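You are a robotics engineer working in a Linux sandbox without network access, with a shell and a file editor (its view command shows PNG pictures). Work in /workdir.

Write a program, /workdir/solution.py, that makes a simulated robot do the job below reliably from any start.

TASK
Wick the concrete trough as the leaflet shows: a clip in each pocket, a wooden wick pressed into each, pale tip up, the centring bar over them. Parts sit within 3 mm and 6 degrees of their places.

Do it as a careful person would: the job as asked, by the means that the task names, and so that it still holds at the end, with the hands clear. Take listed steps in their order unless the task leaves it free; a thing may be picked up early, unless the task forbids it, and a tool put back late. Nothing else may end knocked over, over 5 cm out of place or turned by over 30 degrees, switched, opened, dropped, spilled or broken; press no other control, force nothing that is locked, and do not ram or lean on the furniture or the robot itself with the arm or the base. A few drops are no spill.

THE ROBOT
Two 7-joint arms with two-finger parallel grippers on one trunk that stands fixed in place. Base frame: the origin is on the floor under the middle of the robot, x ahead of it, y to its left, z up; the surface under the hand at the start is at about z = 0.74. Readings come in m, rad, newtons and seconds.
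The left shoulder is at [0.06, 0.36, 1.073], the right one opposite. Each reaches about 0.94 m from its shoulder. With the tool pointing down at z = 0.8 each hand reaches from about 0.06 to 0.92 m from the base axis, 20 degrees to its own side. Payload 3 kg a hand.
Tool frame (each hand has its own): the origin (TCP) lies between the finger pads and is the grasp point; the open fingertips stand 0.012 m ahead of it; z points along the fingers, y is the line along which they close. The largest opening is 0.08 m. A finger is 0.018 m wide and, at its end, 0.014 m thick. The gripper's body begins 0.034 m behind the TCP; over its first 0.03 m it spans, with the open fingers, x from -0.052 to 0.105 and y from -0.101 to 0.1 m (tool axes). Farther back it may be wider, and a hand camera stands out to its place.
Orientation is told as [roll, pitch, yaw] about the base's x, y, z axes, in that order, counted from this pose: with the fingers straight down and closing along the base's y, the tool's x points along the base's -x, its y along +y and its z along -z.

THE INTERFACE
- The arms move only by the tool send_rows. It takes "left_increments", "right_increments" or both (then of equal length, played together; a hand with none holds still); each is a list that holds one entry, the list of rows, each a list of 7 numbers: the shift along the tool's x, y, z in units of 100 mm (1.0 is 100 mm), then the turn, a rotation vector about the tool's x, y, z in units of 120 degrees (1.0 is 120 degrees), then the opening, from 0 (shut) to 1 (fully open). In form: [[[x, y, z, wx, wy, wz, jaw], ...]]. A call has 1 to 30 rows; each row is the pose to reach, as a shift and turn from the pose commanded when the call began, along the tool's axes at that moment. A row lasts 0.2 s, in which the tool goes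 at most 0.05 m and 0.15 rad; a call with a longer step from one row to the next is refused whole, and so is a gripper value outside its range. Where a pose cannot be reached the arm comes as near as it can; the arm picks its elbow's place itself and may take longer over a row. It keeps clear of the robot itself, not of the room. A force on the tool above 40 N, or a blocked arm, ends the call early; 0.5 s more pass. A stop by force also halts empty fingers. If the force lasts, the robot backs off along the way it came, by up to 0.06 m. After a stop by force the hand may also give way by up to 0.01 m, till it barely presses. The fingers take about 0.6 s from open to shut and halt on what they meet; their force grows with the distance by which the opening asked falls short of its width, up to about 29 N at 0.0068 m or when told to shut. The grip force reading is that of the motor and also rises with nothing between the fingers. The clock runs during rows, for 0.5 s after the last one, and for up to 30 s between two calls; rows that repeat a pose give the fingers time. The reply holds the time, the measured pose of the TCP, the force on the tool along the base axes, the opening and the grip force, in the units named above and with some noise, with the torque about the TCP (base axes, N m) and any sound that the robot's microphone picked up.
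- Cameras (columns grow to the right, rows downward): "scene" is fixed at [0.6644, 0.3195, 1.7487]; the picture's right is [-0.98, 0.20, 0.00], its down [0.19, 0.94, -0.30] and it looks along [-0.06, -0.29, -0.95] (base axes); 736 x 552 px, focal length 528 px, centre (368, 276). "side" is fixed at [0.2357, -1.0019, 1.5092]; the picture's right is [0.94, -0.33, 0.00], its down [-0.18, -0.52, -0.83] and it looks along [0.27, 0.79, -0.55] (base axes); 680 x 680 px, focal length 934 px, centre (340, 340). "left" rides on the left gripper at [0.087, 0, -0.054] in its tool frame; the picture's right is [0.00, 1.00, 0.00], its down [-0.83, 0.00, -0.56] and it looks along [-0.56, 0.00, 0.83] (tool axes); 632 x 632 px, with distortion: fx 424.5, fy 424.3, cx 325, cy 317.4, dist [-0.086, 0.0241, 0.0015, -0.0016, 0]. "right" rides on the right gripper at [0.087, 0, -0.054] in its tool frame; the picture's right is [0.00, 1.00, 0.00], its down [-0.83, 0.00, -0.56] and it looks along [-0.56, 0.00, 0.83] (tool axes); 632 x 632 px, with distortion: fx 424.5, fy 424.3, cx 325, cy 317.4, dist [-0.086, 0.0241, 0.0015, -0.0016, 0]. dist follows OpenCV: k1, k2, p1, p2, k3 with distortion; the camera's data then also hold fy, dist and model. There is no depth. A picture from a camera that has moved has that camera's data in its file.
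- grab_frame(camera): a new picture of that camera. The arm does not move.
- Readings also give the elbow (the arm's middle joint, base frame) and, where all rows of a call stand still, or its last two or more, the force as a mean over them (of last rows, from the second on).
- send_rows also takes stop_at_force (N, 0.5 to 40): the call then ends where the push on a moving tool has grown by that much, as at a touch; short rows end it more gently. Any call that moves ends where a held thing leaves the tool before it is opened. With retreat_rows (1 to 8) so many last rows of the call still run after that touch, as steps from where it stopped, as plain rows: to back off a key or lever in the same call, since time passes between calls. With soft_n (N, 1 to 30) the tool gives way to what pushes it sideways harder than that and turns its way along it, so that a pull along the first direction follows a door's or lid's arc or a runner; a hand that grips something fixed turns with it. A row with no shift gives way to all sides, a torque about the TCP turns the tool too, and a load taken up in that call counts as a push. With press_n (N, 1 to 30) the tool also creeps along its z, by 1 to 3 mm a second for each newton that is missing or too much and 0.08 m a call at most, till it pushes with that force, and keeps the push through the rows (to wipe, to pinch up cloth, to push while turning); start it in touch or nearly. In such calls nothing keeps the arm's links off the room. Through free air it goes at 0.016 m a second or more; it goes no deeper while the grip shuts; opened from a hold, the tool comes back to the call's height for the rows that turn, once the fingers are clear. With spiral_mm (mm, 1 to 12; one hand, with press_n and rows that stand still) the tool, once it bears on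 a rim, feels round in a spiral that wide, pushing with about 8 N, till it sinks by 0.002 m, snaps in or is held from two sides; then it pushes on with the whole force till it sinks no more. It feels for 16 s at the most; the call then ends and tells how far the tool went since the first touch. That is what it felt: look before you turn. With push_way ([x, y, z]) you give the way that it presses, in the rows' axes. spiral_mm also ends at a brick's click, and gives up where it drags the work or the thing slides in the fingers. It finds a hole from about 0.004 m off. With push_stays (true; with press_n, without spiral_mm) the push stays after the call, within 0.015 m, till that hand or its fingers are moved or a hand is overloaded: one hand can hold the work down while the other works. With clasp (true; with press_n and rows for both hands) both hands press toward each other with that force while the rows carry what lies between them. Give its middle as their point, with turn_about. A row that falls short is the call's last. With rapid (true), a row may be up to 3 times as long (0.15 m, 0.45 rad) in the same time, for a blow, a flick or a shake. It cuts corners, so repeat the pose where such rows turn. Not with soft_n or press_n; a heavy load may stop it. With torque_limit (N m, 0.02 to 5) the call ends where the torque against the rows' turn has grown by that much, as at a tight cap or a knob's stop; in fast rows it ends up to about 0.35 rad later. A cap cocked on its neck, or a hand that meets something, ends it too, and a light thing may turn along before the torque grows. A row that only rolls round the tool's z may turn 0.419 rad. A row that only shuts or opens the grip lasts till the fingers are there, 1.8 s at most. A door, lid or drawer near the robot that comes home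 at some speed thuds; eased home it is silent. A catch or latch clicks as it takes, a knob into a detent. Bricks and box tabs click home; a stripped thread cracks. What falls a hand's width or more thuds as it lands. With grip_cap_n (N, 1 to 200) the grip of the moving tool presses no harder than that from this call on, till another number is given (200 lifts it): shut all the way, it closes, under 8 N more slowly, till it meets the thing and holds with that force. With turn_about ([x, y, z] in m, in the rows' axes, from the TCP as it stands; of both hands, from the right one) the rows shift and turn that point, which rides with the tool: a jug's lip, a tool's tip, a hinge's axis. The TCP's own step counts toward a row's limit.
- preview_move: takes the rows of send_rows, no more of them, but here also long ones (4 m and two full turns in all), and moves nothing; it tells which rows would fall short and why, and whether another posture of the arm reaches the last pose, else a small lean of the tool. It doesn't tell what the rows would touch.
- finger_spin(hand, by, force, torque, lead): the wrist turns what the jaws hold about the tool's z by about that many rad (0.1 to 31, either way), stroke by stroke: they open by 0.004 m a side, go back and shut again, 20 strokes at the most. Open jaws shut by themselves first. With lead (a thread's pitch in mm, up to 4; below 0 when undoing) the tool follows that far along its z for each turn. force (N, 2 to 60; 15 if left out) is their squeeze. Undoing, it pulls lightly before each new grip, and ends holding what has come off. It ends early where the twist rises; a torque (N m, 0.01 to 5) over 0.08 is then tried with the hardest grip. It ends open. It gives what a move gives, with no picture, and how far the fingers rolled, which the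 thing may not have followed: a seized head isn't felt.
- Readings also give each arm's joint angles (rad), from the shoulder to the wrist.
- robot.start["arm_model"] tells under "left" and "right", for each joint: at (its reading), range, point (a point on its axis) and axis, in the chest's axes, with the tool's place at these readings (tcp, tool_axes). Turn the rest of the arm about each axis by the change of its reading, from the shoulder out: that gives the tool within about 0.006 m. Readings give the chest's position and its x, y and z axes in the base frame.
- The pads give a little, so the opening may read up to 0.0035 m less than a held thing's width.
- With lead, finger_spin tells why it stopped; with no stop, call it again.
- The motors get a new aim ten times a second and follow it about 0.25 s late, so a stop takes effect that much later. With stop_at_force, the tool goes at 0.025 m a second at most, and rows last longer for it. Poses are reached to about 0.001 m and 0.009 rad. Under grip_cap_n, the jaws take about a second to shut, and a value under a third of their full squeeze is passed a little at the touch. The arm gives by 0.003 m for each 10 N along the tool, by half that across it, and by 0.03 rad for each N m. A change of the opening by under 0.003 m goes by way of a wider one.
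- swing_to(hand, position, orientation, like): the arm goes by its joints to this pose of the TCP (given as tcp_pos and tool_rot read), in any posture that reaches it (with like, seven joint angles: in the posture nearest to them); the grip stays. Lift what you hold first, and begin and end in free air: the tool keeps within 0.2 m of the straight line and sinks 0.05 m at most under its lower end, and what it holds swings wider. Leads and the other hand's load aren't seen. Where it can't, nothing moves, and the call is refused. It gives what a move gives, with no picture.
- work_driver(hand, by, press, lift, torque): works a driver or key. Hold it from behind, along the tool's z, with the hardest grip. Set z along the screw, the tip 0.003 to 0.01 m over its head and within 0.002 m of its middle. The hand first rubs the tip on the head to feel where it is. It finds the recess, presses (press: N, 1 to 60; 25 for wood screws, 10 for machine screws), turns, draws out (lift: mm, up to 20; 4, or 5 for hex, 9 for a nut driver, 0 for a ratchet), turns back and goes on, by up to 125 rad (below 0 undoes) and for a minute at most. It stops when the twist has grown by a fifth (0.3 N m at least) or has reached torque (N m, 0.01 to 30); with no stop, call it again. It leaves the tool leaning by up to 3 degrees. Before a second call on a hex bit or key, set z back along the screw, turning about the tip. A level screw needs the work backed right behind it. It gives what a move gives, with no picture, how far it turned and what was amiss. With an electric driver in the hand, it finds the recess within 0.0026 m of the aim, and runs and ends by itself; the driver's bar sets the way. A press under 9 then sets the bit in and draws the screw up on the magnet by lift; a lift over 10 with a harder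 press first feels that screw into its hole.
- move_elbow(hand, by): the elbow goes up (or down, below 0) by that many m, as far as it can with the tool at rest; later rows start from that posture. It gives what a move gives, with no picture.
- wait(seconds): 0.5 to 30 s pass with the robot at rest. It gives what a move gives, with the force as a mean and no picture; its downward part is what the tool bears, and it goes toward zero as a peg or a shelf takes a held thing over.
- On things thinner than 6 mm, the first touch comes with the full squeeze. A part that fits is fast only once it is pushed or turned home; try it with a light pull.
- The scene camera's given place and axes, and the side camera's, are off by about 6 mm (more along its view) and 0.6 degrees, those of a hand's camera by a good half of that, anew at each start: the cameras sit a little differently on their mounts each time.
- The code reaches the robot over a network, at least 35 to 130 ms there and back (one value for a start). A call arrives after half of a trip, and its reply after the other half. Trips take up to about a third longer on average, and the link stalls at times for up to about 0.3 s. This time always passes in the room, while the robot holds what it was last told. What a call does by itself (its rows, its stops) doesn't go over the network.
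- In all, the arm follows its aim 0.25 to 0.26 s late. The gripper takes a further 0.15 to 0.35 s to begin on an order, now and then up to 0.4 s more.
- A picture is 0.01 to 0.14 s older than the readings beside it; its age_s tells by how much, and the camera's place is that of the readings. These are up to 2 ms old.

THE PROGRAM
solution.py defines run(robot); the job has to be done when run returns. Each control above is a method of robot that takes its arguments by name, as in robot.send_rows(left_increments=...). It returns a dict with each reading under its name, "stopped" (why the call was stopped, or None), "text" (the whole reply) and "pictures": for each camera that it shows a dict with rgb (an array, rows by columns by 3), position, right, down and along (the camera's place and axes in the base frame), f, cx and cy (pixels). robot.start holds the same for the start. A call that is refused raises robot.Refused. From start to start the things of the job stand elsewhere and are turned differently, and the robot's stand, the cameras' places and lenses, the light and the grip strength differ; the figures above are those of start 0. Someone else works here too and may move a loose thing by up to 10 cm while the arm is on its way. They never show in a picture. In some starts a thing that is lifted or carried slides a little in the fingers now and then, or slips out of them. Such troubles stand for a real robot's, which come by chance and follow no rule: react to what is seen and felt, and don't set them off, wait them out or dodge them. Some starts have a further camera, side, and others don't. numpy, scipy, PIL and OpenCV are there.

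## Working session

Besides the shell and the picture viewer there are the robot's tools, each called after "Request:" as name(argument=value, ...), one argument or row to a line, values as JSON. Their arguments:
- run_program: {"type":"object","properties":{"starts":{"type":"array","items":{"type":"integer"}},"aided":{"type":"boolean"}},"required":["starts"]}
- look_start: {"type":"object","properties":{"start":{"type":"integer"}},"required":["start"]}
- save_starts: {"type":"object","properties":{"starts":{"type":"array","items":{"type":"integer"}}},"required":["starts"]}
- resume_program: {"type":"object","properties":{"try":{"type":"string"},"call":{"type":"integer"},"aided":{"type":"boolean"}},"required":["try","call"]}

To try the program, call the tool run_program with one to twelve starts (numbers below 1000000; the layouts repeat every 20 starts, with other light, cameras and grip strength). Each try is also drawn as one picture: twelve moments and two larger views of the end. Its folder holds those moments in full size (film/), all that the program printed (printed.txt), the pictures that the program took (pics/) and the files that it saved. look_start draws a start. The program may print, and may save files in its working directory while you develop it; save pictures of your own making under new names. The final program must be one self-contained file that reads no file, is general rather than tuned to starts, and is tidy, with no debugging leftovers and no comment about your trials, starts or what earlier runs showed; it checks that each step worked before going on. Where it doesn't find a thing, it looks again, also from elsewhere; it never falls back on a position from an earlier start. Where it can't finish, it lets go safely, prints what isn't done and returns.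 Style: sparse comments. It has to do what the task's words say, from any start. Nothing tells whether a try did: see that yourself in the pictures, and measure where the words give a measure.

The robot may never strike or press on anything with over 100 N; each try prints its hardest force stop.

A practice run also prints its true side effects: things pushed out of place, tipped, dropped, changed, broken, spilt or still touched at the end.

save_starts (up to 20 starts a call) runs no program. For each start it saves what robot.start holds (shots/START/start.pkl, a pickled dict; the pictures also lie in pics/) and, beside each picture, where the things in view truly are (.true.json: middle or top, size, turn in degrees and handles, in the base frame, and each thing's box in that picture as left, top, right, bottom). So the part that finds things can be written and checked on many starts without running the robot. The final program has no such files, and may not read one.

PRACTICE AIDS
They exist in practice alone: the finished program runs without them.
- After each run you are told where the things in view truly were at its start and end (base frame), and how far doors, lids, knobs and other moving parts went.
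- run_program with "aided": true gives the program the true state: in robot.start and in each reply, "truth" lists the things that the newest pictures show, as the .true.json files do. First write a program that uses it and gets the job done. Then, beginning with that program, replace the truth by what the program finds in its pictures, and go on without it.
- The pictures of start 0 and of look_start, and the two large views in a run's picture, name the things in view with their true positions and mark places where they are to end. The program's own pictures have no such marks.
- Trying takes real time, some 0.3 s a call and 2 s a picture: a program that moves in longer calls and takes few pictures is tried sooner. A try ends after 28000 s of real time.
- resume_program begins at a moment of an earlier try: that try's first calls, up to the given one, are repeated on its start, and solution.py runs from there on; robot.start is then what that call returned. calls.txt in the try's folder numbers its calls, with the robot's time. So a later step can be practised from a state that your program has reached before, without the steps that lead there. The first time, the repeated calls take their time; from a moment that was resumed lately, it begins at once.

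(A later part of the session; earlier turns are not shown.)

View /workdir/pics/m.png

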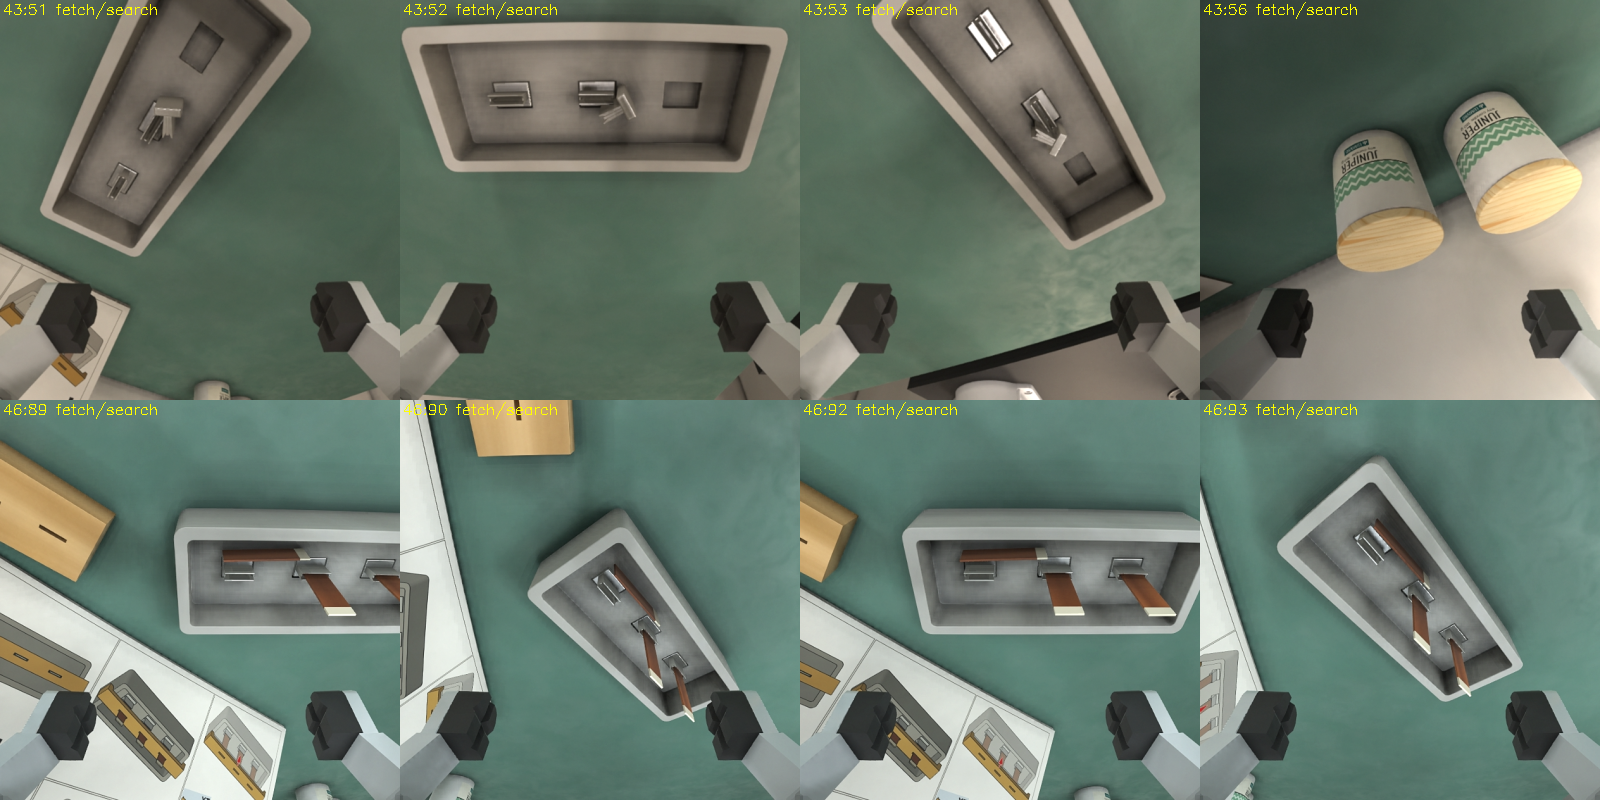

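```bash
cd /workdir && ls && wc -l src/*.py && cat b.sh && cat hz.py
```

```text
b.sh
ba.py
base0.py
base1.py
clips.pkl
dbg.py
e1.py
e2.py
e3.py
e4.py
e5.py
ev.sh
exp.py
exp1.py
exp2.py
g1.py
g10.py
g11.py
g12.py
g13.py
g14.py
g15.py
g16.py
g17.py
g18.py
g19.py
g2.py
g20.py
g21.py
g22.py
g23.py
g24.py
g25.py
g3.py
g4.py
g5.py
g6.py
g7.py
g8.py
g9.py
heL.pkl
heR.pkl
hz.py
lay.py
lg.sh
mk_survey.py
mont.py
mounts.pkl
o0.txt
o1.txt
o2.txt
o3.txt
off.py
p1.py
p10.py
p11.py
p12.py
p13.py
p14.py
p15.py
p16.py
p2.py
p3.py
p4.py
p5.py
p6.py
p7.py
p8.py
p9.py
pics
runs
shots
show.py
slides.py
solution.py
src
src_v14
src_v19
src_v25
src_v28
start0
sub.py
sv
t1.py
t10.py
t11.py
t12.py
t13.py
t14.py
t15.py
t16.py
t2.py
t3.py
t4.py
t5.py
t6.py
t7.py
t8.py
t9.py
  229 src/a_geometry.py
   75 src/b_shapes.py
  195 src/c_view.py
  228 src/d_find.py
  180 src/e_arm.py
  163 src/f_bench.py
  261 src/g_grasp.py
  527 src/h_job.py
 1858 total
#!/bin/bash
# b.sh "python line with DROPS"  -> dev build
cd /workdir; cat src/*.py dbg.py > solution.py; echo "$1" >> solution.py; python -c "import solution"
# offline harness: Job state from a logged picture
from off import *
for f in sorted(glob.glob('src/[e-h]_*.py')): exec(compile(open(f).read(),f,'exec'))
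import off
def six(p): return np.r_[p[:3, 3] / MM, rotvec(p) / DEG]
SH={s.name:s for s in(TROUGH,BLOCK,BAR,WICK,CLIP,LEAFLET)}
class R:
    class Refused(Exception): pass
    def preview_move(s,**k): return dict(text='')
_L={}
def log(run,s):
    if (run,s) not in _L: _L.clear(); _L[run,s]=pickle.load(open(f'runs/{run}_start{s}/log.pkl','rb'))
    return _L[run,s]
def job_at(run,s,i):
    e=log(run,s)[i]; r=R(); r.start=pickle.load(open(f'shots/{int(s)%20}/start.pkl','rb')); j=Job(r); b=j.bench
    b.places={SH[k]:v for k,v in e['places'].items()}; b.fitted={(SH[k[0]],k[1]):v for k,v in e['fitted'].items()}
    b.stock=set(e['stock']); b.stores=Boxes(*e['stores']); b.loose=[(SH[k],p) for k,p in e['loose']]
    j.planner.make_way=lambda a:None
    return j
def view(run,s,i):
    e=log(run,s)[i]; a=FakeArm(e['side']); a.width=e['reply'][a.side+'_grip_width']; a.mount=e['state']['mount']; a.mat_tint=e['state'].get('tint')
    if e['state']['load']: a.load=SH[e['state']['load']]; a.in_hand=e['state']['in_hand']
    v=View(e['pic'],a); v.e=e; v.rgb=np.asarray(e['pic']['rgb'],np.float32); v.truth=e['truth']; v.tag=e['tag']; return v
```

```bash
cd /workdir && cat src/a_*.py src/b_*.py src/c_*.py
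```

```text
"""Wick the concrete trough: a clip in each pocket, a wick pressed into each clip, the centring bar on top.

Parts are found by colour and measured by fitting their edges in the hand cameras, whose mounts are first
calibrated on the trough. Poses are 4 x 4 matrices in metres; shapes are written in millimetres.
"""
from collections import Counter, namedtuple
from contextlib import suppress
from functools import cached_property
from itertools import islice, product

import cv2
import numpy as np
from scipy import ndimage
from scipy.optimize import least_squares
from scipy.spatial.transform import Rotation

MM = 1e-3
DEG = np.pi / 180
TABLE = 0.74
UP = np.array([0.0, 0.0, 1.0])
SIDES = (-1, 1)
WORK_AREA = (0.2, 1.1, -0.75, 0.75)


class Setback(Exception):
    """A step did not work and may be tried again."""


class Slip(Setback):
    """The fingers have lost their load."""


class Cramp(Setback):
    """An arm cannot get where it should."""

    def __init__(self, arm):
        super().__init__(f'the {arm.side} arm did not get there')
        self.arm = arm


# ---------------------------------------------------------------- geometry

def pose(position=(0, 0, 0), turn=(0, 0, 0)):
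    out = np.eye(4)
    out[:3, :3] = turn if np.ndim(turn) == 2 else cv2.Rodrigues(np.array(turn, float))[0]
    out[:3, 3] = position
    return out


def inv(a):
    return pose(-a[:3, :3].T @ a[:3, 3], a[:3, :3].T)


def apply(a, points):
    return np.asarray(points) @ a[:3, :3].T + a[:3, 3]


def shifted(a, by):
    return pose(a[:3, 3] + by, a[:3, :3])


def rotvec(a):
    return Rotation.from_matrix(a[:3, :3]).as_rotvec()


def norm(v):
    return np.linalg.norm(v, axis=-1)


def unit(v):
    return v / (norm(v)[..., None] + 1e-12)


def distance(a, b):
    return norm(a[:3, 3] - b[:3, 3])


def heading(v):
    return np.arctan2(v[1], v[0])


def lean(a):
    return np.arccos(np.clip(a[2, 2], -1, 1))


def wrap(angle, middle=0.0):
    return (angle - middle + np.pi) % (2 * np.pi) - np.pi + middle


def on_table(x, y, yaw=0.0):
    return pose((x, y, TABLE), (0, 0, yaw))


def levelled(a):
    return on_table(a[0, 3], a[1, 3], heading(a[:3, 0]))


def with_level_axis(a, axis, most=np.pi):
    slope = np.clip(np.arctan2(a[2, axis], norm(a[:2, axis])), -most, most)
    return pose(a[:3, 3], slope * unit(np.cross(UP, a[:3, axis]))) @ pose(turn=a[:3, :3])


HALF_TURN = pose(turn=(0, 0, np.pi))
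TOOL_DOWN = pose(turn=(0, np.pi, 0))
CAMERA = pose((0.0868, 0, -0.0536), (0, -0.5963, 0)) @ pose(turn=(0, 0, np.pi / 2))


def either_way(place):
    return [place, place @ HALF_TURN]


def nearest_way(place, like):
    return place if place[:3, 0] @ like[:3, 0] > 0 else place @ HALF_TURN


def tool_pose(position, yaw=0.0, tilt=(0, 0, 0)):
    return pose(position, tilt) @ pose(turn=(0, 0, yaw)) @ TOOL_DOWN


def yaw_and_tilt(tool):
    back = -tool[:3, 2]
    tilt = unit(np.cross(UP, back)) * np.arccos(np.clip(back[2], -1, 1))
    return heading(-(pose(turn=-tilt) @ tool)[:3, 0]), tilt


class Boxes:
    """A solid made of oriented boxes."""

    def __init__(self, frames=(), halves=()):
        self.frames = np.reshape(frames, (-1, 4, 4))
        self.halves = np.reshape(halves, (-1, 3))

    def __add__(self, other):
        return Boxes(np.concatenate([self.frames, other.frames]), np.concatenate([self.halves, other.halves]))

    def at(self, place):
        return Boxes(place @ self.frames, self.halves)

    def grown(self, by):
        return Boxes(self.frames, self.halves + by)

    def taller_than(self, z):
        tall = self.frames[:, 2, 3] + self.halves[:, 2] > z
        return Boxes(self.frames[tall], self.halves[tall])

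    def corners(self):
        signs = np.array(list(product(SIDES, repeat=3)))
        return [apply(frame, signs * half) for frame, half in zip(self.frames, self.halves)]

    def lowest(self):
        return (self.frames[:, 2, 3] - (np.abs(self.frames[:, 2, :3]) * self.halves).sum(1)).min()

    def local(self, points):
        return (np.reshape(points, (1, -1, 3)) - self.frames[:, None, :3, 3]) @ self.frames[:, :3, :3]

    def contain(self, points):
        return (np.abs(self.local(points)) < self.halves[:, None]).all(2).any(0)

    def hide(self, points, eye):
        start = self.local(eye)
        way = self.local(points) - start + 1e-12
        a, b = (-self.halves[:, None] - start) / way, (self.halves[:, None] - start) / way
        enter, leave = np.minimum(a, b).max(2), np.maximum(a, b).min(2)
        return ((enter < leave) & (enter < 1) & (enter > 0)).any(0)

    def gap(self, other):
        """Least separation from another solid by the separating axis test; below 0 they overlap."""
        n, m = len(self.halves), len(other.halves)
        if not n or not m:
            return np.inf
        a = np.broadcast_to(self.frames[:, None, :3, :3].swapaxes(2, 3), (n, m, 3, 3))
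        b = np.broadcast_to(other.frames[None, :, :3, :3].swapaxes(2, 3), (n, m, 3, 3))
        crossed = np.cross(a[:, :, :, None], b[:, :, None]).reshape(n, m, 9, 3)
        axes = np.concatenate([a, b, unit(crossed + 1e-7 * UP)], 2)
        between = other.frames[None, :, :3, 3] - self.frames[:, None, :3, 3]
        apart = np.abs((axes * between[:, :, None]).sum(3))
        apart -= (np.abs(axes @ a.swapaxes(2, 3)) * self.halves[:, None, None]).sum(3)
        apart -= (np.abs(axes @ b.swapaxes(2, 3)) * other.halves[None, :, None]).sum(3)
        return apart.max(2).min()


def limits(extent):
    return sorted(extent) if np.ndim(extent) else (-extent, extent)


def box(x, y, z):
    """Each extent is a (from, to) pair or a half width."""
    ends = np.array([limits(x), limits(y), limits(z)]) * MM
    return Boxes(pose(ends.mean(1)), (ends[:, 1] - ends[:, 0]) / 2)


def union(solids):
    return sum(solids, Boxes())


def line(a, b, count, inset=0.0, shade=0):
    """Edge samples: a point, a direction and the brighter side (1 right, -1 left, 0 either)."""
    a, b = np.array(a) * MM, np.array(b) * MM
    way = unit(b - a)
    points = np.linspace(a + way * inset * MM, b - way * inset * MM, 2 * count + 1)[1::2]
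    return np.hstack([points, np.tile([*way, shade], (count, 1))])


def ring(x, y, z, along, across, inset=0.0, inside=0):
    x, y, shades = limits(x), limits(y), (inside, -inside)
    return np.vstack([line((x[0], v, z), (x[1], v, z), along, inset, -shade) for v, shade in zip(y, shades)]
                     + [line((u, y[0], z), (u, y[1], z), across, inset, shade) for u, shade in zip(x, shades)])


def posts(x, y, z, count):
    return np.vstack([line((u, v, z[0]), (u, v, z[1]), count) for u in limits(x) for v in limits(y)])


def fingers(opening):
    half = opening / 2 / MM
    return union(box(8.8, (s * half, s * (half + 13.4)), (-6, 11.5))
                 + box(10, (s * (half + 6), s * (half + 20)), (-15, -6))
                 + box(10.5, (s * (half + 10), s * (half + 26)), (-36, -15)) for s in SIDES)


HAND_BODY = (box(21, 103, (-125, -34)) + box((-53, -20), 18, (-83, -45)) + box(45, 45, (-290, -92))
             + box(30, (0, 95), (-155, -110)) + box((20, 85), 7, (-100, -68))
             + box(15, 14, (-28, 0)).at(CAMERA))


def hand_solid(tool, opening):
    return (HAND_BODY + fingers(opening)).at(tool)


# ---------------------------------------------------------------- the parts

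UNSEEN, MAT, GREY, WOOD, BROWN = range(5)


class Shape:
    """A part's solid and edges. The origin is the middle of its foot, with x along it and z up."""

    def __init__(self, name, colour, solid, edges, patch=None):
        self.name, self.colour, self.solid, self.edges = name, colour, solid, np.vstack(edges)
        self.patch = patch
        corners = np.vstack(solid.corners())
        self.middle = (corners.max(0) + corners.min(0)) / 2


PITCH, BLOCK_PITCH = 62, 50
RIM, FLOOR, POCKET_FLOOR = 46, 12.85, 7.3
CLIP_BASE, CLIP_TOP = 5, 22
WICK_PALE, WICK_TOP = 59, 66
BAR_UNDER, BAR_TOP = 9, 17
SLOT_FLOOR, BLOCK_TOP = 8, 26
PLACES = (-1, 0, 1)

TROUGH = Shape(
    'trough', GREY,
    box(107, 43, (0, FLOOR)) + union(box(103, (s * 37.1, s * 45.9), (0, RIM))
                                     + box((s * 101.1, s * 109.9), 40, (0, RIM)) for s in SIDES),
    [ring(109.87, 45.87, RIM, 30, 12, 10), ring(101.15, 37.1, RIM, 30, 12, 6)]
    + [ring((k * PITCH - 13.64, k * PITCH + 13.64), 9.62, FLOOR, 5, 4, 1) for k in PLACES],
    patch=box(110, 46, (RIM, RIM)))
TROUGH_SIDES = Shape('trough', GREY, TROUGH.solid, [ring(100, y, RIM, 30, 0) for y in (37.1, 45.87)])
BLOCK = Shape(
    'wick block', WOOD, box(80, 30, (0, BLOCK_TOP)),
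    [ring(80, 30, BLOCK_TOP, 30, 14), ring(80, 30, 0, 10, 4)],
    patch=box(80, 30, (BLOCK_TOP, BLOCK_TOP)))
BAR = Shape(
    'centring bar', WOOD,
    box(120.8, 14, (BAR_UNDER, BAR_TOP)) + union(box((s * 111, s * 120.8), 14, (0, 10)) for s in SIDES),
    [ring(120.8, 14, BAR_TOP, 60, 8), ring(120.8, 14, BAR_UNDER, 20, 0, 11), ring(120.8, 14, 0, 0, 4)]
    + [ring((k * PITCH - 12, k * PITCH + 12), 1.8, BAR_TOP, 10, 4, 0.8, -1) for k in PLACES],
    patch=box(121, 14, (BAR_TOP, BAR_TOP)))
WICK = Shape(
    'wick', BROWN, box(9.5, 0.8, (0, WICK_TOP)),
    [posts(9.5, 0.8, (0, WICK_TOP), 22)] + [ring(9.5, 0.8, z, 8, 2, 0.7) for z in (0, WICK_PALE, WICK_TOP)])
CLIP = Shape(
    'clip', GREY, box(13, 9, (0, CLIP_BASE)) + box(12, 2.8, (CLIP_BASE - 1, CLIP_TOP)),
    [ring(12.8, 8.8, 0.3, 8, 6, 1), ring(12.9, 8.9, CLIP_BASE - 0.3, 12, 9, 1), posts(12.7, 8.7, (1, 4), 2),
     ring(12, 2.7, CLIP_BASE, 6, 0), ring(12, 3.6, CLIP_TOP, 12, 0)]
    + [line((x, s * 2.7, CLIP_BASE), (x, s * 3.6, CLIP_TOP), 7) for x in (-12, 12) for s in SIDES])
HELD_CLIP = Shape(
    'clip', GREY, box(1, 1, (1, 2)),
    [line((-12.8, -7, 0.3), (-12.8, 7, 0.3), 10), line((-11.3, -0.6, 19.9), (-11.3, 0.6, 19.9), 3, 0, -1)]
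    + [edge for s in SIDES for edge in (
        line((-12, s * 9, 1.2), (-12, s * 9, 3.8), 4), line((-12, s * 2.6, 5), (-12, s * 3.67, 22), 10, 1, s),
        line((-12, s * 0.9, 17.8), (-12, s * 2.72, 22), 5, 0.8), line((12, s * 1.8, 19.9), (12, s * 2.72, 22), 4, 0.3),
        line((-5, s * 0.9, 17.8), (10, s * 0.9, 17.8), 8, 0, -s))])
LEAFLET = Shape(
    'leaflet', GREY,
    box(210, (0, 10), (-3, 302)).at(pose((0, -0.095, 0.003), (-29.2 * DEG, 0, 0))) + box(210, (-45, 97), (0, 85))
    + box(210, (10, 85), (0, 185)),
    [line((-210, -95, 3), (210, -95, 3), 50), line((-210, 52, 266), (210, 52, 266), 20)]
    + [line((x, -95, 3), (x, 52, 266), 30) for x in (-210, 210)],
    patch=box(210, (-96, -46), (0, 0)))
SEAT_HEIGHT = {CLIP: POCKET_FLOOR, WICK: POCKET_FLOOR + CLIP_BASE, BAR: RIM - BAR_UNDER}


def seat(shape, k):
    """Where a part belongs in the trough's frame."""
    return pose((k * PITCH * MM, 0, SEAT_HEIGHT[shape] * MM))


def block_seat(block, k):
    return block @ pose((k * BLOCK_PITCH * MM, 0, SLOT_FLOOR * MM))


# ---------------------------------------------------------------- pictures

class View:
    """One picture with its camera. Hand cameras share their arm's calibrated mount."""

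    def __init__(self, picture, arm=None):
        rgb = np.asarray(picture['rgb'], np.float32)
        axes = np.column_stack([picture['right'], picture['down'], picture['along']])
        self.given = pose(picture['position'], Rotation.from_matrix(axes).as_matrix())
        self.focal = np.array([picture['f'], picture.get('fy', picture['f'])])
        self.centre = np.array([picture['cx'], picture['cy']])
        self.lens = np.array(picture.get('dist', np.zeros(5)), float)
        self.size = np.array(rgb.shape[1::-1])
        self.arm = arm
        self.tool = self.given @ inv(CAMERA)
        self.fingers = fingers(arm.width).at(self.tool) if arm else Boxes()
        self.load = arm.load.solid.at(self.tool @ arm.in_hand).grown(1.5 * MM) if arm and arm.load else Boxes()
        self.tones = cv2.GaussianBlur(rgb, (0, 0), 0.7) + 12
        red, green, blue = cv2.split(np.log(cv2.GaussianBlur(rgb, (0, 0), 0.9) + 4))
        tint = np.dstack([red - green, red - blue])
        self.mat_tint = arm.mat_tint if arm else None
        if self.mat_tint is None:
            greenish = (green - red > 0.12) & (2 * green - red - blue > 0.25)
            self.mat_tint = np.median(tint[greenish], 0) if greenish.any() else np.array([-0.25, -0.1])
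        redness, warmth = cv2.split((tint - self.mat_tint).astype(np.float32))
        rust, mat = redness - 0.35 * warmth, redness < 0.11
        brown = (rust > np.median(rust[~mat]) + 0.085) & (redness > 0.48)
        self.colour = np.select([mat, brown, warmth > 0.45], [MAT, BROWN, WOOD], GREY).astype(np.uint8)

    @property
    def camera(self):
        return self.given @ self.arm.mount if self.arm else self.given

    def project(self, points, camera=None):
        local = apply(inv(self.camera if camera is None else camera), points)
        depth = np.maximum(local[..., 2], 1e-3)
        x, y = np.clip(local[..., 0] / depth, -9, 9), np.clip(local[..., 1] / depth, -9, 9)
        k1, k2, p1, p2 = self.lens[:4]
        r = np.minimum(x * x + y * y, 2)
        radial = 1 + r * (k1 + r * k2)
        bent = np.stack([x * radial + 2 * p1 * x * y + p2 * (r + 2 * x * x),
                         y * radial + 2 * p2 * x * y + p1 * (r + 2 * y * y)], -1)
        return bent * self.focal + self.centre

    def to_plane(self, pixels, z):
        bent = (np.reshape(pixels, (-1, 1, 2)) - self.centre) / self.focal
        flat = cv2.undistortPoints(bent, np.eye(3), self.lens)[:, 0]
        rays = np.column_stack([flat, np.ones(len(flat))]) @ self.camera[:3, :3].T
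        return self.camera[:3, 3] + rays * (z - self.camera[2, 3]) / np.minimum(rays[:, 2:], -1e-3)

    def frames(self, pixels, border=4):
        return ((pixels > border) & (pixels < self.size - 1 - border)).all(-1)

    def sees(self, points, cover=Boxes()):
        hidden = (self.fingers + self.load + cover).hide(points, self.camera[:3, 3])
        return self.frames(self.project(points)) & ~hidden

    def colours(self, cover=Boxes()):
        return np.where(self.outline((self.fingers + self.load).grown(4 * MM) + cover), UNSEEN, self.colour)

    def value_at(self, image, points):
        pixels = self.project(points)
        index = np.clip(np.rint(pixels), 0, self.size - 1).astype(int)
        return image[index[..., 1], index[..., 0]] * self.frames(pixels, 0)

    def colour_at(self, points, cover=Boxes()):
        return self.value_at(self.colours(cover), points)

    def scale_at(self, point):
        return self.focal[0] / max(apply(inv(self.camera), point)[2], 0.05)

    def grain(self, blur):
        """Edge strength and direction at each pixel, as a vector at twice the angle of the edge's normal."""
        down, right = np.gradient(np.log(self.tones), axis=(0, 1))
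        field = np.dstack([(right ** 2 - down ** 2).sum(2), (2 * right * down).sum(2)])
        return cv2.GaussianBlur(field / (norm(field)[..., None] + 0.006), (0, 0), max(blur, 0.5))

    @cached_property
    def fine_grain(self):
        return self.grain(0.8)

    def outline(self, solid):
        mask = np.zeros(self.colour.shape, np.uint8)
        for corners in solid.corners():
            points = np.linspace(corners[:, None], corners[None], 5).reshape(-1, 3)
            points = points[apply(inv(self.camera), points)[:, 2] > 0.02]
            if len(points):
                cv2.fillConvexPoly(mask, cv2.convexHull(np.rint(self.project(points)).astype(np.int32)), 1)
        return mask > 0

    def trace(self, edges, place):
        """Pixels and picture normals of edge samples."""
        pixels = self.project(apply(place, edges[:, :3]))
        along = unit(self.project(apply(place, edges[:, :3] + edges[:, 3:6] * 1e-4)) - pixels)
        return pixels, along[:, ::-1] * (-1, 1)

    def nearest_edges(self, edges, place, reach):
        """Offsets along the normals to the best edge within reach, and whether there is one."""
        pixels, normals = self.trace(edges, place)
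        steps = np.arange(-reach - 1, reach + 1.1, 0.5)
        profile = sample(self.tones, pixels[:, None] + steps[:, None] * normals[:, None], cv2.INTER_CUBIC)
        change = (profile[:, 2:] - profile[:, :-2]) / profile.mean((1, 2), keepdims=True)
        slope = norm(change) * (change.sum(2) * edges[:, 6:] >= 0)
        before, here, after = slope[:, :-2], slope[:, 1:-1], slope[:, 2:]
        steps = steps[2:-2]
        peaks = (here >= before) & (here > after) & (here > 0.04)
        merit = peaks * np.sqrt(np.minimum(here, 0.3)) * np.exp(-0.7 * (steps / reach) ** 2)
        best = np.arange(len(pixels)), merit.argmax(1)
        bend = np.minimum(before[best] - 2 * here[best] + after[best], -1e-6)
        return steps[best[1]] + np.clip(0.25 * (before[best] - after[best]) / bend, -0.5, 0.5), merit[best] > 0


def sample(image, pixels, method=cv2.INTER_LINEAR):
    return cv2.remap(image, pixels.astype(np.float32), None, method, borderMode=cv2.BORDER_REPLICATE)


def nudge(step):
    return pose(step[:3], step[3:])


def slack(x, y, z, roll, pitch, yaw):
    """How far a fit may stray from its guess, in mm and degrees along the part's own axes."""
    return np.array([x * MM, y * MM, z * MM, roll * DEG, pitch * DEG, yaw * DEG])


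STANDING = slack(20, 20, 1, 0.1, 0.1, 10)
ANYHOW = slack(20, 20, 20, 20, 20, 20)
MOUNT_SLACK = slack(4, 4, 4, 0.4, 0.4, 0.4)


def visible_edges(shape, place, view, cover=Boxes()):
    solid = shape.solid.grown(-0.25 * MM).at(place) + cover
    return shape.edges[view.sees(apply(place, shape.edges[:, :3]), solid)]


def fit(shape, guess, views, freedom=STANDING, reaches=(12, 8, 5, 3, 2, 2), cover=Boxes(), calibrate=None):
    """Move a shape until its edges lie on the pictures' edges; with calibrate, that arm's mount moves too."""
    place = guess
    spread = np.concatenate([freedom, MOUNT_SLACK]) if calibrate else freedom
    probes = [nudge(step) for step in np.eye(6) * 1e-5]
    for reach in reaches:
        slopes, misses = [np.zeros((0, len(spread)))], [np.zeros(0)]
        for view in views:
            edges = visible_edges(shape, place, view, cover)
            if not len(edges):
                continue
            pixels, normals = view.trace(edges, place)
            offsets, found = view.nearest_edges(edges, place, reach)
            moved = [view.project(apply(place @ probe, edges[:, :3])) for probe in probes]
            if calibrate:
                moved += [view.project(apply(place, edges[:, :3]), view.camera @ probe) for probe in probes]
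            slopes.append((((np.array(moved) - pixels) * normals).sum(2).T / 1e-5)[found])
            misses.append(offsets[found])
        slope, miss = np.vstack(slopes) * spread, np.concatenate(misses)
        strays = [inv(guess) @ place] + ([calibrate.mount] if calibrate else [])
        strayed = np.concatenate([np.r_[stray[:3, 3], rotvec(stray)] for stray in strays]) / spread
        step = np.zeros(len(spread))
        for scale in np.geomspace(reach, max(0.35, reach / 6), 6):
            weighted = slope.T / (1 + ((miss - slope @ step) / scale) ** 2) / max(1, reach / 2) ** 2
            step = np.linalg.solve(weighted @ slope + np.eye(len(step)), weighted @ miss - strayed)
        step *= spread
        place = place @ nudge(step[:6])
        if calibrate:
            calibrate.mount = calibrate.mount @ nudge(step[6:])
    return place


def support(shape, place, views, cover=Boxes(), within=1.0, least=0.1):
    """The share of visible edges that the pictures show, lengthwise or crosswise, whichever is less."""
    hits, total = np.zeros(2), np.zeros(2)
    for view in views:
        edges = visible_edges(shape, place, view, cover)
        if len(edges):
            offsets, found = view.nearest_edges(edges, place, np.ceil(2 * within))
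            hits += np.bincount(edges[:, 3] > 0.5, found & (np.abs(offsets) < within), 2)
            total += np.bincount(edges[:, 3] > 0.5, None, 2)
    every = np.bincount(shape.edges[:, 3] > 0.5)
    return (hits / np.maximum(total, least * np.maximum(every, 1)))[every > 0].min()


def calibrate_mount(arm, shape, views, places):
    """Find the camera's mount that brings the places seen from several sides together; return that place."""
    points = shape.edges[::8, :3]
    seen = [view.project(apply(place, points)) for view, place in zip(views, places)]
    spread = np.r_[STANDING, MOUNT_SLACK]

    def misses(x):
        place, mount = places[0] @ nudge((x * spread)[:6]), nudge((x * spread)[6:])
        return np.r_[x, np.ravel([v.project(apply(place, points), v.given @ mount) for v in views] - np.array(seen))]

    best = least_squares(misses, np.zeros(12)).x * spread
    arm.mount = nudge(best[6:])
    return fit(shape, places[0] @ nudge(best[:6]), views, reaches=(6, 4, 3, 2, 2), calibrate=arm)
```

```bash
cd /workdir && cat src/d_*.py src/e_*.py
```

```text
# ---------------------------------------------------------------- finding things

CELL = 0.004


def grid(z, cell=CELL):
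    x, y = np.meshgrid(np.arange(*WORK_AREA[:2], cell), np.arange(*WORK_AREA[2:], cell), indexing='ij')
    return np.dstack([x, y, np.full_like(x, z)])


def rough_places(shape, views, count=4):
    """Places where the shape's patch of colour stands out from the mat in a plan made from all views."""
    points = grid(TABLE + shape.patch.frames[0, 2, 3])
    seen = np.array([view.colour_at(points) for view in views])
    bare = (seen == MAT).any(0).astype(np.float32)
    alike = (seen == shape.colour).any(0) * (1 - bare)
    inner_merit = np.where((seen == UNSEEN).all(0), np.float32(0.5), alike)
    half = shape.patch.halves[0, :2]
    size = int(norm(half + 0.016) / CELL)
    offsets = np.moveaxis(np.mgrid[-size:size + 1, -size:size + 1], 0, 2) * CELL
    yaws = np.arange(-180, 0, 3) * DEG
    merits = []
    for yaw in yaws:
        beyond = (np.abs(offsets @ on_table(0, 0, yaw)[:2, :2]) - half).max(2)
        inside, around = beyond < 0, (beyond > 0.003) & (beyond < 0.016)
        merits.append(cv2.filter2D(inner_merit, -1, inside / inside.sum())
                      + 0.7 * cv2.filter2D(bare, -1, around / around.sum()))
    best, yaw = np.max(merits, 0), yaws[np.argmax(merits, 0)]
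    for _ in range(count):
        peak = np.unravel_index(best.argmax(), best.shape)
        yield on_table(*points[peak][:2], yaw[peak]) @ pose(-shape.patch.frames[0, :3, 3] * (1, 1, 0))
        best[norm(points - points[peak]) < 0.05] = 0


def edge_merit(shape, place, view, grain, cover, shifts=np.zeros((1, 3))):
    edges = visible_edges(shape, place, view, cover)
    if not len(edges):
        return np.zeros(len(shifts))
    u, v = view.trace(edges, place)[1].T
    found = sample(grain, view.project(apply(place, edges[:, :3]) + shifts[:, None]))
    return (found[..., 0] @ (u * u - v * v) + found[..., 1] @ (2 * u * v)) / np.sqrt(len(edges) * len(shape.edges))


def likeness(shape, place, views, cover):
    return (np.mean([edge_merit(shape, place, view, view.fine_grain, cover) for view in views])
            + 0.3 * support(shape, place, views, cover, 0.7))


def best_fit(shape, guesses, views, freedom, cover=Boxes(), reaches=(4, 3, 2, 2)):
    return max((fit(shape, guess, views, freedom, reaches, cover) for guess in guesses),
               key=lambda place: likeness(shape, place, views, cover))


def lattice(span, step, heights):
    steps = np.arange(-span, span + step / 2, step)
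    return np.stack(np.meshgrid(steps, steps, heights, indexing='ij'), -1)


def match(shape, guesses, views, span, step, freedom=STANDING, cover=Boxes(), count=6, heights=(0,)):
    """Slide the guesses about and fit those that lie best on the pictures' edges."""
    shifts = lattice(span, step, heights)
    pixels = [step * view.scale_at(guesses[0][:3, 3]) for view in views]
    grains = [view.grain(0.4 * size) for view, size in zip(views, pixels)]
    merit = np.reshape([sum(edge_merit(shape, guess, view, grain, cover, shifts.reshape(-1, 3))
                            for view, grain in zip(views, grains)) for guess in guesses], (-1, *shifts.shape[:3]))
    peaks = sorted(np.argwhere(merit == ndimage.maximum_filter(merit, 3)), key=lambda index: -merit[tuple(index)])
    likely = [shifted(guesses[index[0]], shifts[tuple(index[1:])]) for index in peaks[:count]]
    return best_fit(shape, likely, views, freedom, cover, np.geomspace(max(3, *pixels), 2, 4).round())


def turned(place, most, step):
    return [place @ pose(turn=(0, 0, yaw * DEG)) for yaw in np.arange(-most, most + step / 2, step)]


def resting(shape, attitude, point):
    """The shape in that attitude with its middle over a point, lying at the level of the point."""
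    middle = apply(attitude, shape.middle)
    return shifted(attitude, point - (middle[0], middle[1], apply(attitude, shape.edges[:, :3])[:, 2].min()))


def find_large(shape, views):
    for rough in rough_places(shape, views):
        view = max(views, key=lambda v: len(visible_edges(shape, rough, v)) * v.scale_at(rough[:3, 3]) ** 0.3)
        place = match(shape, turned(rough, 6, 1.5), [view], 0.042, 0.003, slack(20, 20, 3, 0.3, 0.3, 10))
        if support(shape, place, [view], within=1.5, least=0.4) > 0.55:
            return place
    return None


def find_clip(views, points, cover):
    """The likeliest clip about those points, on its foot, its side or its end, or None."""
    lies = [pose(turn=(0, 0, yaw * DEG)) @ pose(turn=np.multiply(tilt, DEG))
            for tilt, sweep in (((0, 0, 0), 180), ((105, 0, 0), 360), ((0, 94, 0), 360)) for yaw in range(0, sweep, 12)]
    best, least = None, 0.46
    for point in points:
        place = match(CLIP, [resting(CLIP, lie, point) for lie in lies], views, 0.014, 0.002,
                      slack(3, 3, 3, 6, 6, 6), cover, 12)
        tilts = [pose(CLIP.middle, np.multiply(tilt, DEG)) @ pose(-CLIP.middle)
                 for tilt in product((-15, 0, 15), (-12, 0, 12), [0])]
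        place = match(CLIP, [place @ tilt for tilt in tilts], views, 0.003, 0.001, slack(2, 2, 2, 3, 3, 3), cover,
                      heights=np.arange(-6, 3, 2) * MM)
        if likeness(CLIP, place, views, cover) > least:
            best, least = place, likeness(CLIP, place, views, cover)
    return best


def busy_points(views, ground, cover, count=5):
    """The points of the ground that have the most edges just above them in all views."""
    points = ground + 0.009 * UP
    seen = np.array([view.sees(points, cover) for view in views])
    busy = [view.value_at(ndimage.gaussian_filter(norm(view.fine_grain), 0.005 * view.scale_at(points.mean(0))), points)
            for view in views]
    merit = np.where(seen, busy, 1).min(0) * (seen.sum(0) > 1)
    for _ in range(count):
        best = ground[merit.argmax()]
        yield best
        merit[norm(ground - best) < 0.025] = 0


def carve(colour, views, centre, span, cover, known):
    """Points in space that have this colour in all views that see them, weighted by their depth inside it."""
    points = (lattice(span, 0.003, np.arange(0, 0.1, 0.003)) + (*centre[:2], TABLE)).reshape(-1, 3)
    masks = [ndimage.binary_dilation(view.colours(known) == colour, iterations=3) for view in views]
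    depths = np.array([view.value_at(ndimage.distance_transform_edt(mask), points) for view, mask in zip(views, masks)])
    likely = (depths > 0).sum(0) > 1
    points = points[likely]
    seen = np.array([view.sees(points, cover) & (view.colour_at(points, known) != UNSEEN) for view in views])
    weights = (np.where(seen, depths[:, likely], 99).min(0) * np.maximum(seen.sum(0) - 1, 0)) ** 2
    return points[weights > 0], weights[weights > 0]


def find_fallen(shape, views, centre, span, cover, known):
    """A wick or the bar in any attitude, or None. Known things of its colour are left out."""
    points, weights = carve(shape.colour, views, centre, span, cover, known)
    if len(points) < 30:
        return None
    weights *= norm(points - points[weights.argmax()]) < (0.05 if shape is WICK else 0.23)
    middle = np.average(points, 0, weights)
    long = np.linalg.eigh(np.cov(points.T, aweights=weights))[1][:, 2]
    yaw, rise = heading(long), np.arcsin(long[2])
    lying = pose(turn=(0, np.pi / 2, 0)) if shape is WICK else np.eye(4)
    step, tilts, rolls = (6 * DEG, 5, range(0, 180, 30)) if shape is WICK else (1.5 * DEG, 2, range(0, 360, 18))
    guesses = [pose(middle, Rotation.from_euler('ZYX', (yaw + i * step, 2 * j * step - rise, roll * DEG)).as_matrix())
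               @ lying @ pose(-shape.middle) for roll, j, i in product(rolls, range(-tilts, tilts + 1), (-1, 0, 1))]
    place = match(shape, guesses, views, 0.012, 0.003, ANYHOW, cover, 12, np.arange(-4, 5) * 0.003)
    if shape is WICK:
        ends = [place] + [place @ pose((0, 0, z * MM), (0, np.pi, 0)) for z in (WICK_PALE, WICK_TOP)]
        ends += [place @ pose((0, 0, (WICK_TOP - WICK_PALE) * MM))]
        ends = [end for end in ends if wick_shows(end, views, cover)]
        if not ends:
            return None
        place = best_fit(shape, ends, views, ANYHOW, cover)
    else:
        guesses = [place @ pose(shape.middle + (x * MM, 0, 0), (roll * DEG, 0, 0)) @ pose(-shape.middle)
                   for roll, x in product(rolls, range(-40, 41, 10))]
        place = match(shape, guesses, views, 0.009, 0.003, ANYHOW, cover, 12, np.arange(-3, 4) * 0.003)
        overturned = place @ pose((0, 0, (BAR_UNDER + BAR_TOP) * MM), (np.pi, 0, 0))
        place = best_fit(shape, [max(place, overturned, key=lambda way: feet_shown(way, views))], views, ANYHOW, cover)
    return place if support(shape, place, views, cover) > 0.5 else None


def find_standing(shape, place, views, cover):
    """A part that should stand at about that place, or None. A clip beside its place does not count."""
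    freedom = slack(1, 1, 2, 2, 2, 2)
    found, shown = fit(shape, place, views, freedom, (4, 3, 2, 2), cover), True
    if shape is not BAR:
        reach, most = (0.0045, 9) if shape is WICK else (0.0075, 12)
        guesses = [place @ pose(turn=(roll * DEG, pitch * DEG, 0))
                   for roll, pitch in product(np.linspace(-most, most, 7), repeat=2)]
        best = match(shape, guesses, views, reach, 0.0015, freedom, cover, heights=(0, 0.003, 0.006))
        if shape is WICK:
            found, shown = best, wick_shows(best, views, cover)
        else:
            best = max(best, found, key=lambda way: likeness(shape, way, views, cover))
            shown = norm(apply(inv(place) @ best, shape.middle)[:2]) < 2.2 * MM
    return found if shown and support(shape, found, views, cover) > 0.5 else None


def wick_shows(place, views, cover):
    """Whether the pictures are brown where the wick's body should be and pale where its tip should be."""
    facing = [view for view in views if abs(unit((view.camera - place)[:3, 3]) @ place[:3, 1]) > 0.15]

    def share(colour, heights):
        points = apply(place, np.array(list(product((-5, 0, 5), [0], heights))) * MM)
        seen = [found == colour for view in facing for found in view.colour_at(points)[view.sees(points, cover)]]
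        return sum(seen) / max(len(seen), 2)

    return share(BROWN, range(4, WICK_PALE - 4, 5)) > 0.6 and share(GREY, [WICK_TOP - 3]) > 0.5


def feet_shown(place, views):
    """How much wood the pictures show where the bar's feet should be."""
    feet = apply(place, np.array(list(product((-118.5, 118.5), (-12, 0, 12), (1.5, 4)))) * MM)
    return sum(((view.colour_at(feet) >= WOOD) & (feet[:, 2] > TABLE - 0.002)).sum() for view in views)


def find_stores(views, cover):
    """Columns over the carton and the candles: no view shows the mat there, and something above looks like wood."""
    cell = 0.015
    ground = grid(TABLE, cell)
    seen = np.array([view.colour_at(ground, cover) for view in views])
    above = np.array([view.colour_at(ground + 0.087 * UP, cover) for view in views])
    wooden = ndimage.binary_opening(((above == WOOD).sum(0) > 1) & ~(above == MAT).any(0), np.ones((2, 2)))
    taken = ndimage.binary_dilation(wooden, iterations=3) & ~ndimage.binary_opening((seen == MAT).any(0))
    columns = Boxes()
    for part in ndimage.find_objects(ndimage.label(taken, [[0, 1, 0]] * 3)[0]):
        low, high = ground[part].min((0, 1)), ground[part].max((0, 1)) + 0.145 * UP
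        columns += Boxes(pose((low + high) / 2), (high - low + cell) / 2)
    return columns


def islands(view, cover):
    """Small things with mat all around them, each as its likely shape and the point of the table under it."""
    colours = view.colours(cover)
    labels, count = ndimage.label(ndimage.binary_closing(colours > MAT, iterations=2))
    for number in range(1, count + 1):
        inside = labels == number
        pixels = np.argwhere(inside)[:, ::-1]
        point = view.to_plane(pixels.mean(0), TABLE + 0.007)[0] - 0.007 * UP
        area = len(pixels) / (view.scale_at(point) * MM) ** 2
        within = WORK_AREA[0] < point[0] < WORK_AREA[1] and WORK_AREA[2] < point[1] < WORK_AREA[3]
        steep = unit(view.camera[:3, 3] - point)[2] > 0.55
        if 120 < area < 2200 and within and steep and view.frames(pixels, 2).all():
            around = colours[ndimage.binary_dilation(inside, iterations=4) & ~inside]
            if (around == MAT).mean() > 0.5 and norm(view.fine_grain[inside]).mean() > 0.11:
                yield WICK if (colours[inside] >= WOOD).mean() > 0.3 else CLIP, point


# ---------------------------------------------------------------- the arms

OPEN = 0.08
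RELEASE = 0.008
FULL_SQUEEZE, LIGHT_SQUEEZE = 200, 12
LONGEST_STRETCH = 0.708


class Arm:
    """One hand. Its pose is kept in the frame of its camera's places, which is steadier than the readings."""

    def __init__(self, robot, side):
        self.robot, self.side = robot, side
        self.sign = 1 if side == 'left' else -1
        self.shoulder = np.add(robot.start['chest position'], robot.start['arm_model'][side]['point'][0])
        self.mount, self.calibrated, self.mat_tint = np.eye(4), False, None
        self.offset, self.twist = np.zeros(3), np.eye(4)
        self.reply = robot.start
        self.opening = OPEN
        self.load, self.grasp, self.in_hand = None, None, None
        self.mat_tint = self.adopt(robot.start['pictures'][side]).mat_tint
        self.aim = self.tool
        self.rest = tool_pose((0.4, self.sign * 0.62, 1.1), -self.sign * 0.7)

    @property
    def width(self):
        return self.reply[self.side + '_grip_width']

    @property
    def busy(self):
        return distance(self.tool, self.rest) > 0.05

    @property
    def reading(self):
        turn = Rotation.from_euler('xyz', self.reply[self.side + '_tool_rot']).as_matrix()
        return pose(self.reply[self.side + '_tcp_pos'], turn) @ TOOL_DOWN

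    @property
    def tool(self):
        return shifted(self.reading, self.offset) @ self.twist

    @property
    def held(self):
        return self.tool @ self.in_hand

    def solid(self, tool):
        hand = hand_solid(tool, max(self.opening, self.width))
        return hand + self.load.solid.at(tool @ self.in_hand) if self.load else hand

    def wrist(self, tool):
        """The bulk of the wrist, which stands off the tool's axis towards the shoulder."""
        back = tool[:3, 3] - 0.207 * tool[:3, 2]
        off = unit(np.cross(tool[:3, 2], np.cross(self.shoulder - back, tool[:3, 2])))
        axes = np.column_stack([off, np.cross(tool[:3, 2], off), tool[:3, 2]])
        return box(50, 60, 50).at(pose(back + 0.088 * off, axes))

    def adopt(self, picture):
        view = View(picture, self)
        self.offset = view.tool[:3, 3] - self.reading[:3, 3]
        self.twist = pose(turn=(inv(self.reading) @ view.tool)[:3, :3])
        return view

    def look(self):
        return self.adopt(self.robot.grab_frame(camera=self.side)['pictures'][self.side])

    def yaw(self, tool):
        """The tool's yaw, unwound to the range of the wrist."""
        return wrap(yaw_and_tilt(tool)[0], self.easy_yaw(tool[:3, 3]))

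    def easy_yaw(self, position):
        return heading(position - self.shoulder) - self.sign * 45 * DEG

    def strain(self, tool):
        """How awkward a pose is for the arm; infinite where it is out of reach."""
        back = tool[:3, 3] - 0.207 * tool[:3, 2] - self.shoulder
        along = back @ tool[:3, 2]
        stretch = np.hypot(along, norm(back - along * tool[:3, 2]) - 0.088)
        wound = abs(self.yaw(tool) - self.easy_yaw(tool[:3, 3]))
        if not 0.24 < stretch < LONGEST_STRETCH or wound > 150 * DEG:
            return np.inf
        return (max(0, stretch - 0.66, 0.3 - stretch) / 0.03) ** 2 + (wound / (110 * DEG)) ** 4

    def between(self, a, b, step, turn):
        """Poses from a to b, turning the way that the wrist allows."""
        first, last = (np.r_[p[:3, 3], self.yaw(p), yaw_and_tilt(p)[1]] for p in (a, b))
        change = last - first
        count = int(max(norm(change[:3]) / step, (abs(change[3]) + norm(change[4:])) / turn)) + 1
        return [tool_pose(v[:3], v[3], v[4:]) for v in np.linspace(first, last, count + 1)[1:]]

    def rows(self, poses):
        rows, turn = [], np.zeros(3)
        for step in inv(self.aim) @ poses:
            ways = rotvec(step) + np.outer((0, -2 * np.pi), unit(rotvec(step)))
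            turn = ways[norm(ways - turn).argmin()]
            rows.append(np.r_[step[:3, 3] * 10, turn / (120 * DEG), self.opening / OPEN].tolist())
        return {self.side + '_increments': [rows]}

    def play(self, poses, **options):
        """Send one call and tell whether the hand got to its end."""
        self.reply = self.robot.send_rows(**self.rows(poses), **options)
        arrived = (not self.reply['stopped'] and distance(self.tool, poses[-1]) < 0.013
                   and norm(rotvec(inv(poses[-1]) @ self.tool)) < 0.08)
        self.aim = poses[-1] if arrived and 'out of reach' not in self.reply['text'] else self.tool
        if self.load and (self.width < self.grasp.width / 2 or 'held thing left' in (self.reply['stopped'] or '')):
            name, self.load = self.load.name, None
            raise Slip(f'the {name} slipped out of the fingers')
        return arrived

    def follow(self, waypoints):
        step, turn = (0.035, 0.13) if self.load else (0.042, 0.135)
        poses = [p for a, b in zip([self.aim] + waypoints, waypoints) if not np.allclose(a, b)
                 for p in self.between(a, b, step, turn) + [b]] + waypoints[-1:]
        for chunk in np.array_split(np.array(poses), (len(poses) - 1) // 22 + 1):
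            if not self.play(chunk):
                raise Setback(f'the {self.side} arm was stopped') if self.reply['stopped'] else Cramp(self)

    def unwind(self):
        """Long moves twist the upper arm by and by. If so, it is swung back high above the table."""
        if abs(self.reply[self.side + '_joint angles'][2]) < (1.1 if self.busy else 0.35):
            return
        tool, out = self.aim, (self.aim[:3, 3] - self.shoulder) * (1, 1, 0)
        high = pose(self.shoulder + unit(out) * min(norm(out), 0.58) + 0.03 * UP, tool[:3, :3])
        angles = Rotation.from_matrix((high @ inv(TOOL_DOWN))[:3, :3]).as_euler('xyz')
        plain = np.array([-self.sign * heading(out), 0, 0, 2.1, 0, 1.1, self.sign * (self.yaw(tool) - heading(out))])
        self.follow([high])
        with suppress(self.robot.Refused):
            self.reply = self.robot.swing_to(hand=self.side, position=high[:3, 3].tolist(),
                                             orientation=angles.tolist(), like=plain.tolist())
            self.aim = self.tool
        self.follow([tool])

    def can_reach(self, waypoints):
        """Ask the robot whether the arm can go through these poses."""
        poses = [p for a, b in zip([self.aim] + waypoints, waypoints) for p in self.between(a, b, 0.3, 0.7)]
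        try:
            text = self.robot.preview_move(**self.rows(poses))['text']
        except self.robot.Refused:
            return False
        return 'short' not in text

    def set_jaws(self, opening, squeeze=FULL_SQUEEZE):
        self.opening = opening
        for _ in range(3):
            before = self.width
            self.play([self.aim] * 3, grip_cap_n=squeeze)
            if abs(self.width - (opening or before)) < (1.5 if opening else 0.5) * MM:
                break

    def let_go(self):
        self.load = None
        self.set_jaws(min(self.width + RELEASE, OPEN), self.grasp.squeeze)

    def feel(self, goal, force, step=0.005):
        """Go straight towards a pose and tell whether a push of that force ended the move."""
        poses = self.between(self.aim, goal, max(step, distance(self.aim, goal) / 27), 0.1) + [goal]
        return not self.play(poses, stop_at_force=force)

    def feel_round(self):
        """Bear down and circle until the load drops in."""
        self.play([self.aim] * 2, press_n=5, spiral_mm=3, push_way=(-self.aim[2, :3]).tolist())
        self.aim = self.tool

    def wipe(self, shift):
        """Slide sideways while bearing down lightly."""
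        poses = [self.aim] * 4 + self.between(self.aim, shifted(self.aim, shift), max(2 * MM, norm(shift) / 20), 0.1)
        self.play(poses, press_n=5, push_way=(-self.aim[2, :3]).tolist())
        self.aim = self.tool

    def ease_to(self, goal, force=5, step=0.005):
        """A short move near things. Slow moves end close to their aim, so they also show where that really is."""
        for _ in range(3):
            if self.feel(goal, force, step):
                raise Setback(f'the {self.side} hand touched something on its way')
            error = (self.tool - self.aim)[:3, 3]
            near = norm(error) < 2.2 * MM
            self.aim = shifted(self.aim, error * (0.25 if near else 0.9))
            if near:
                break
```

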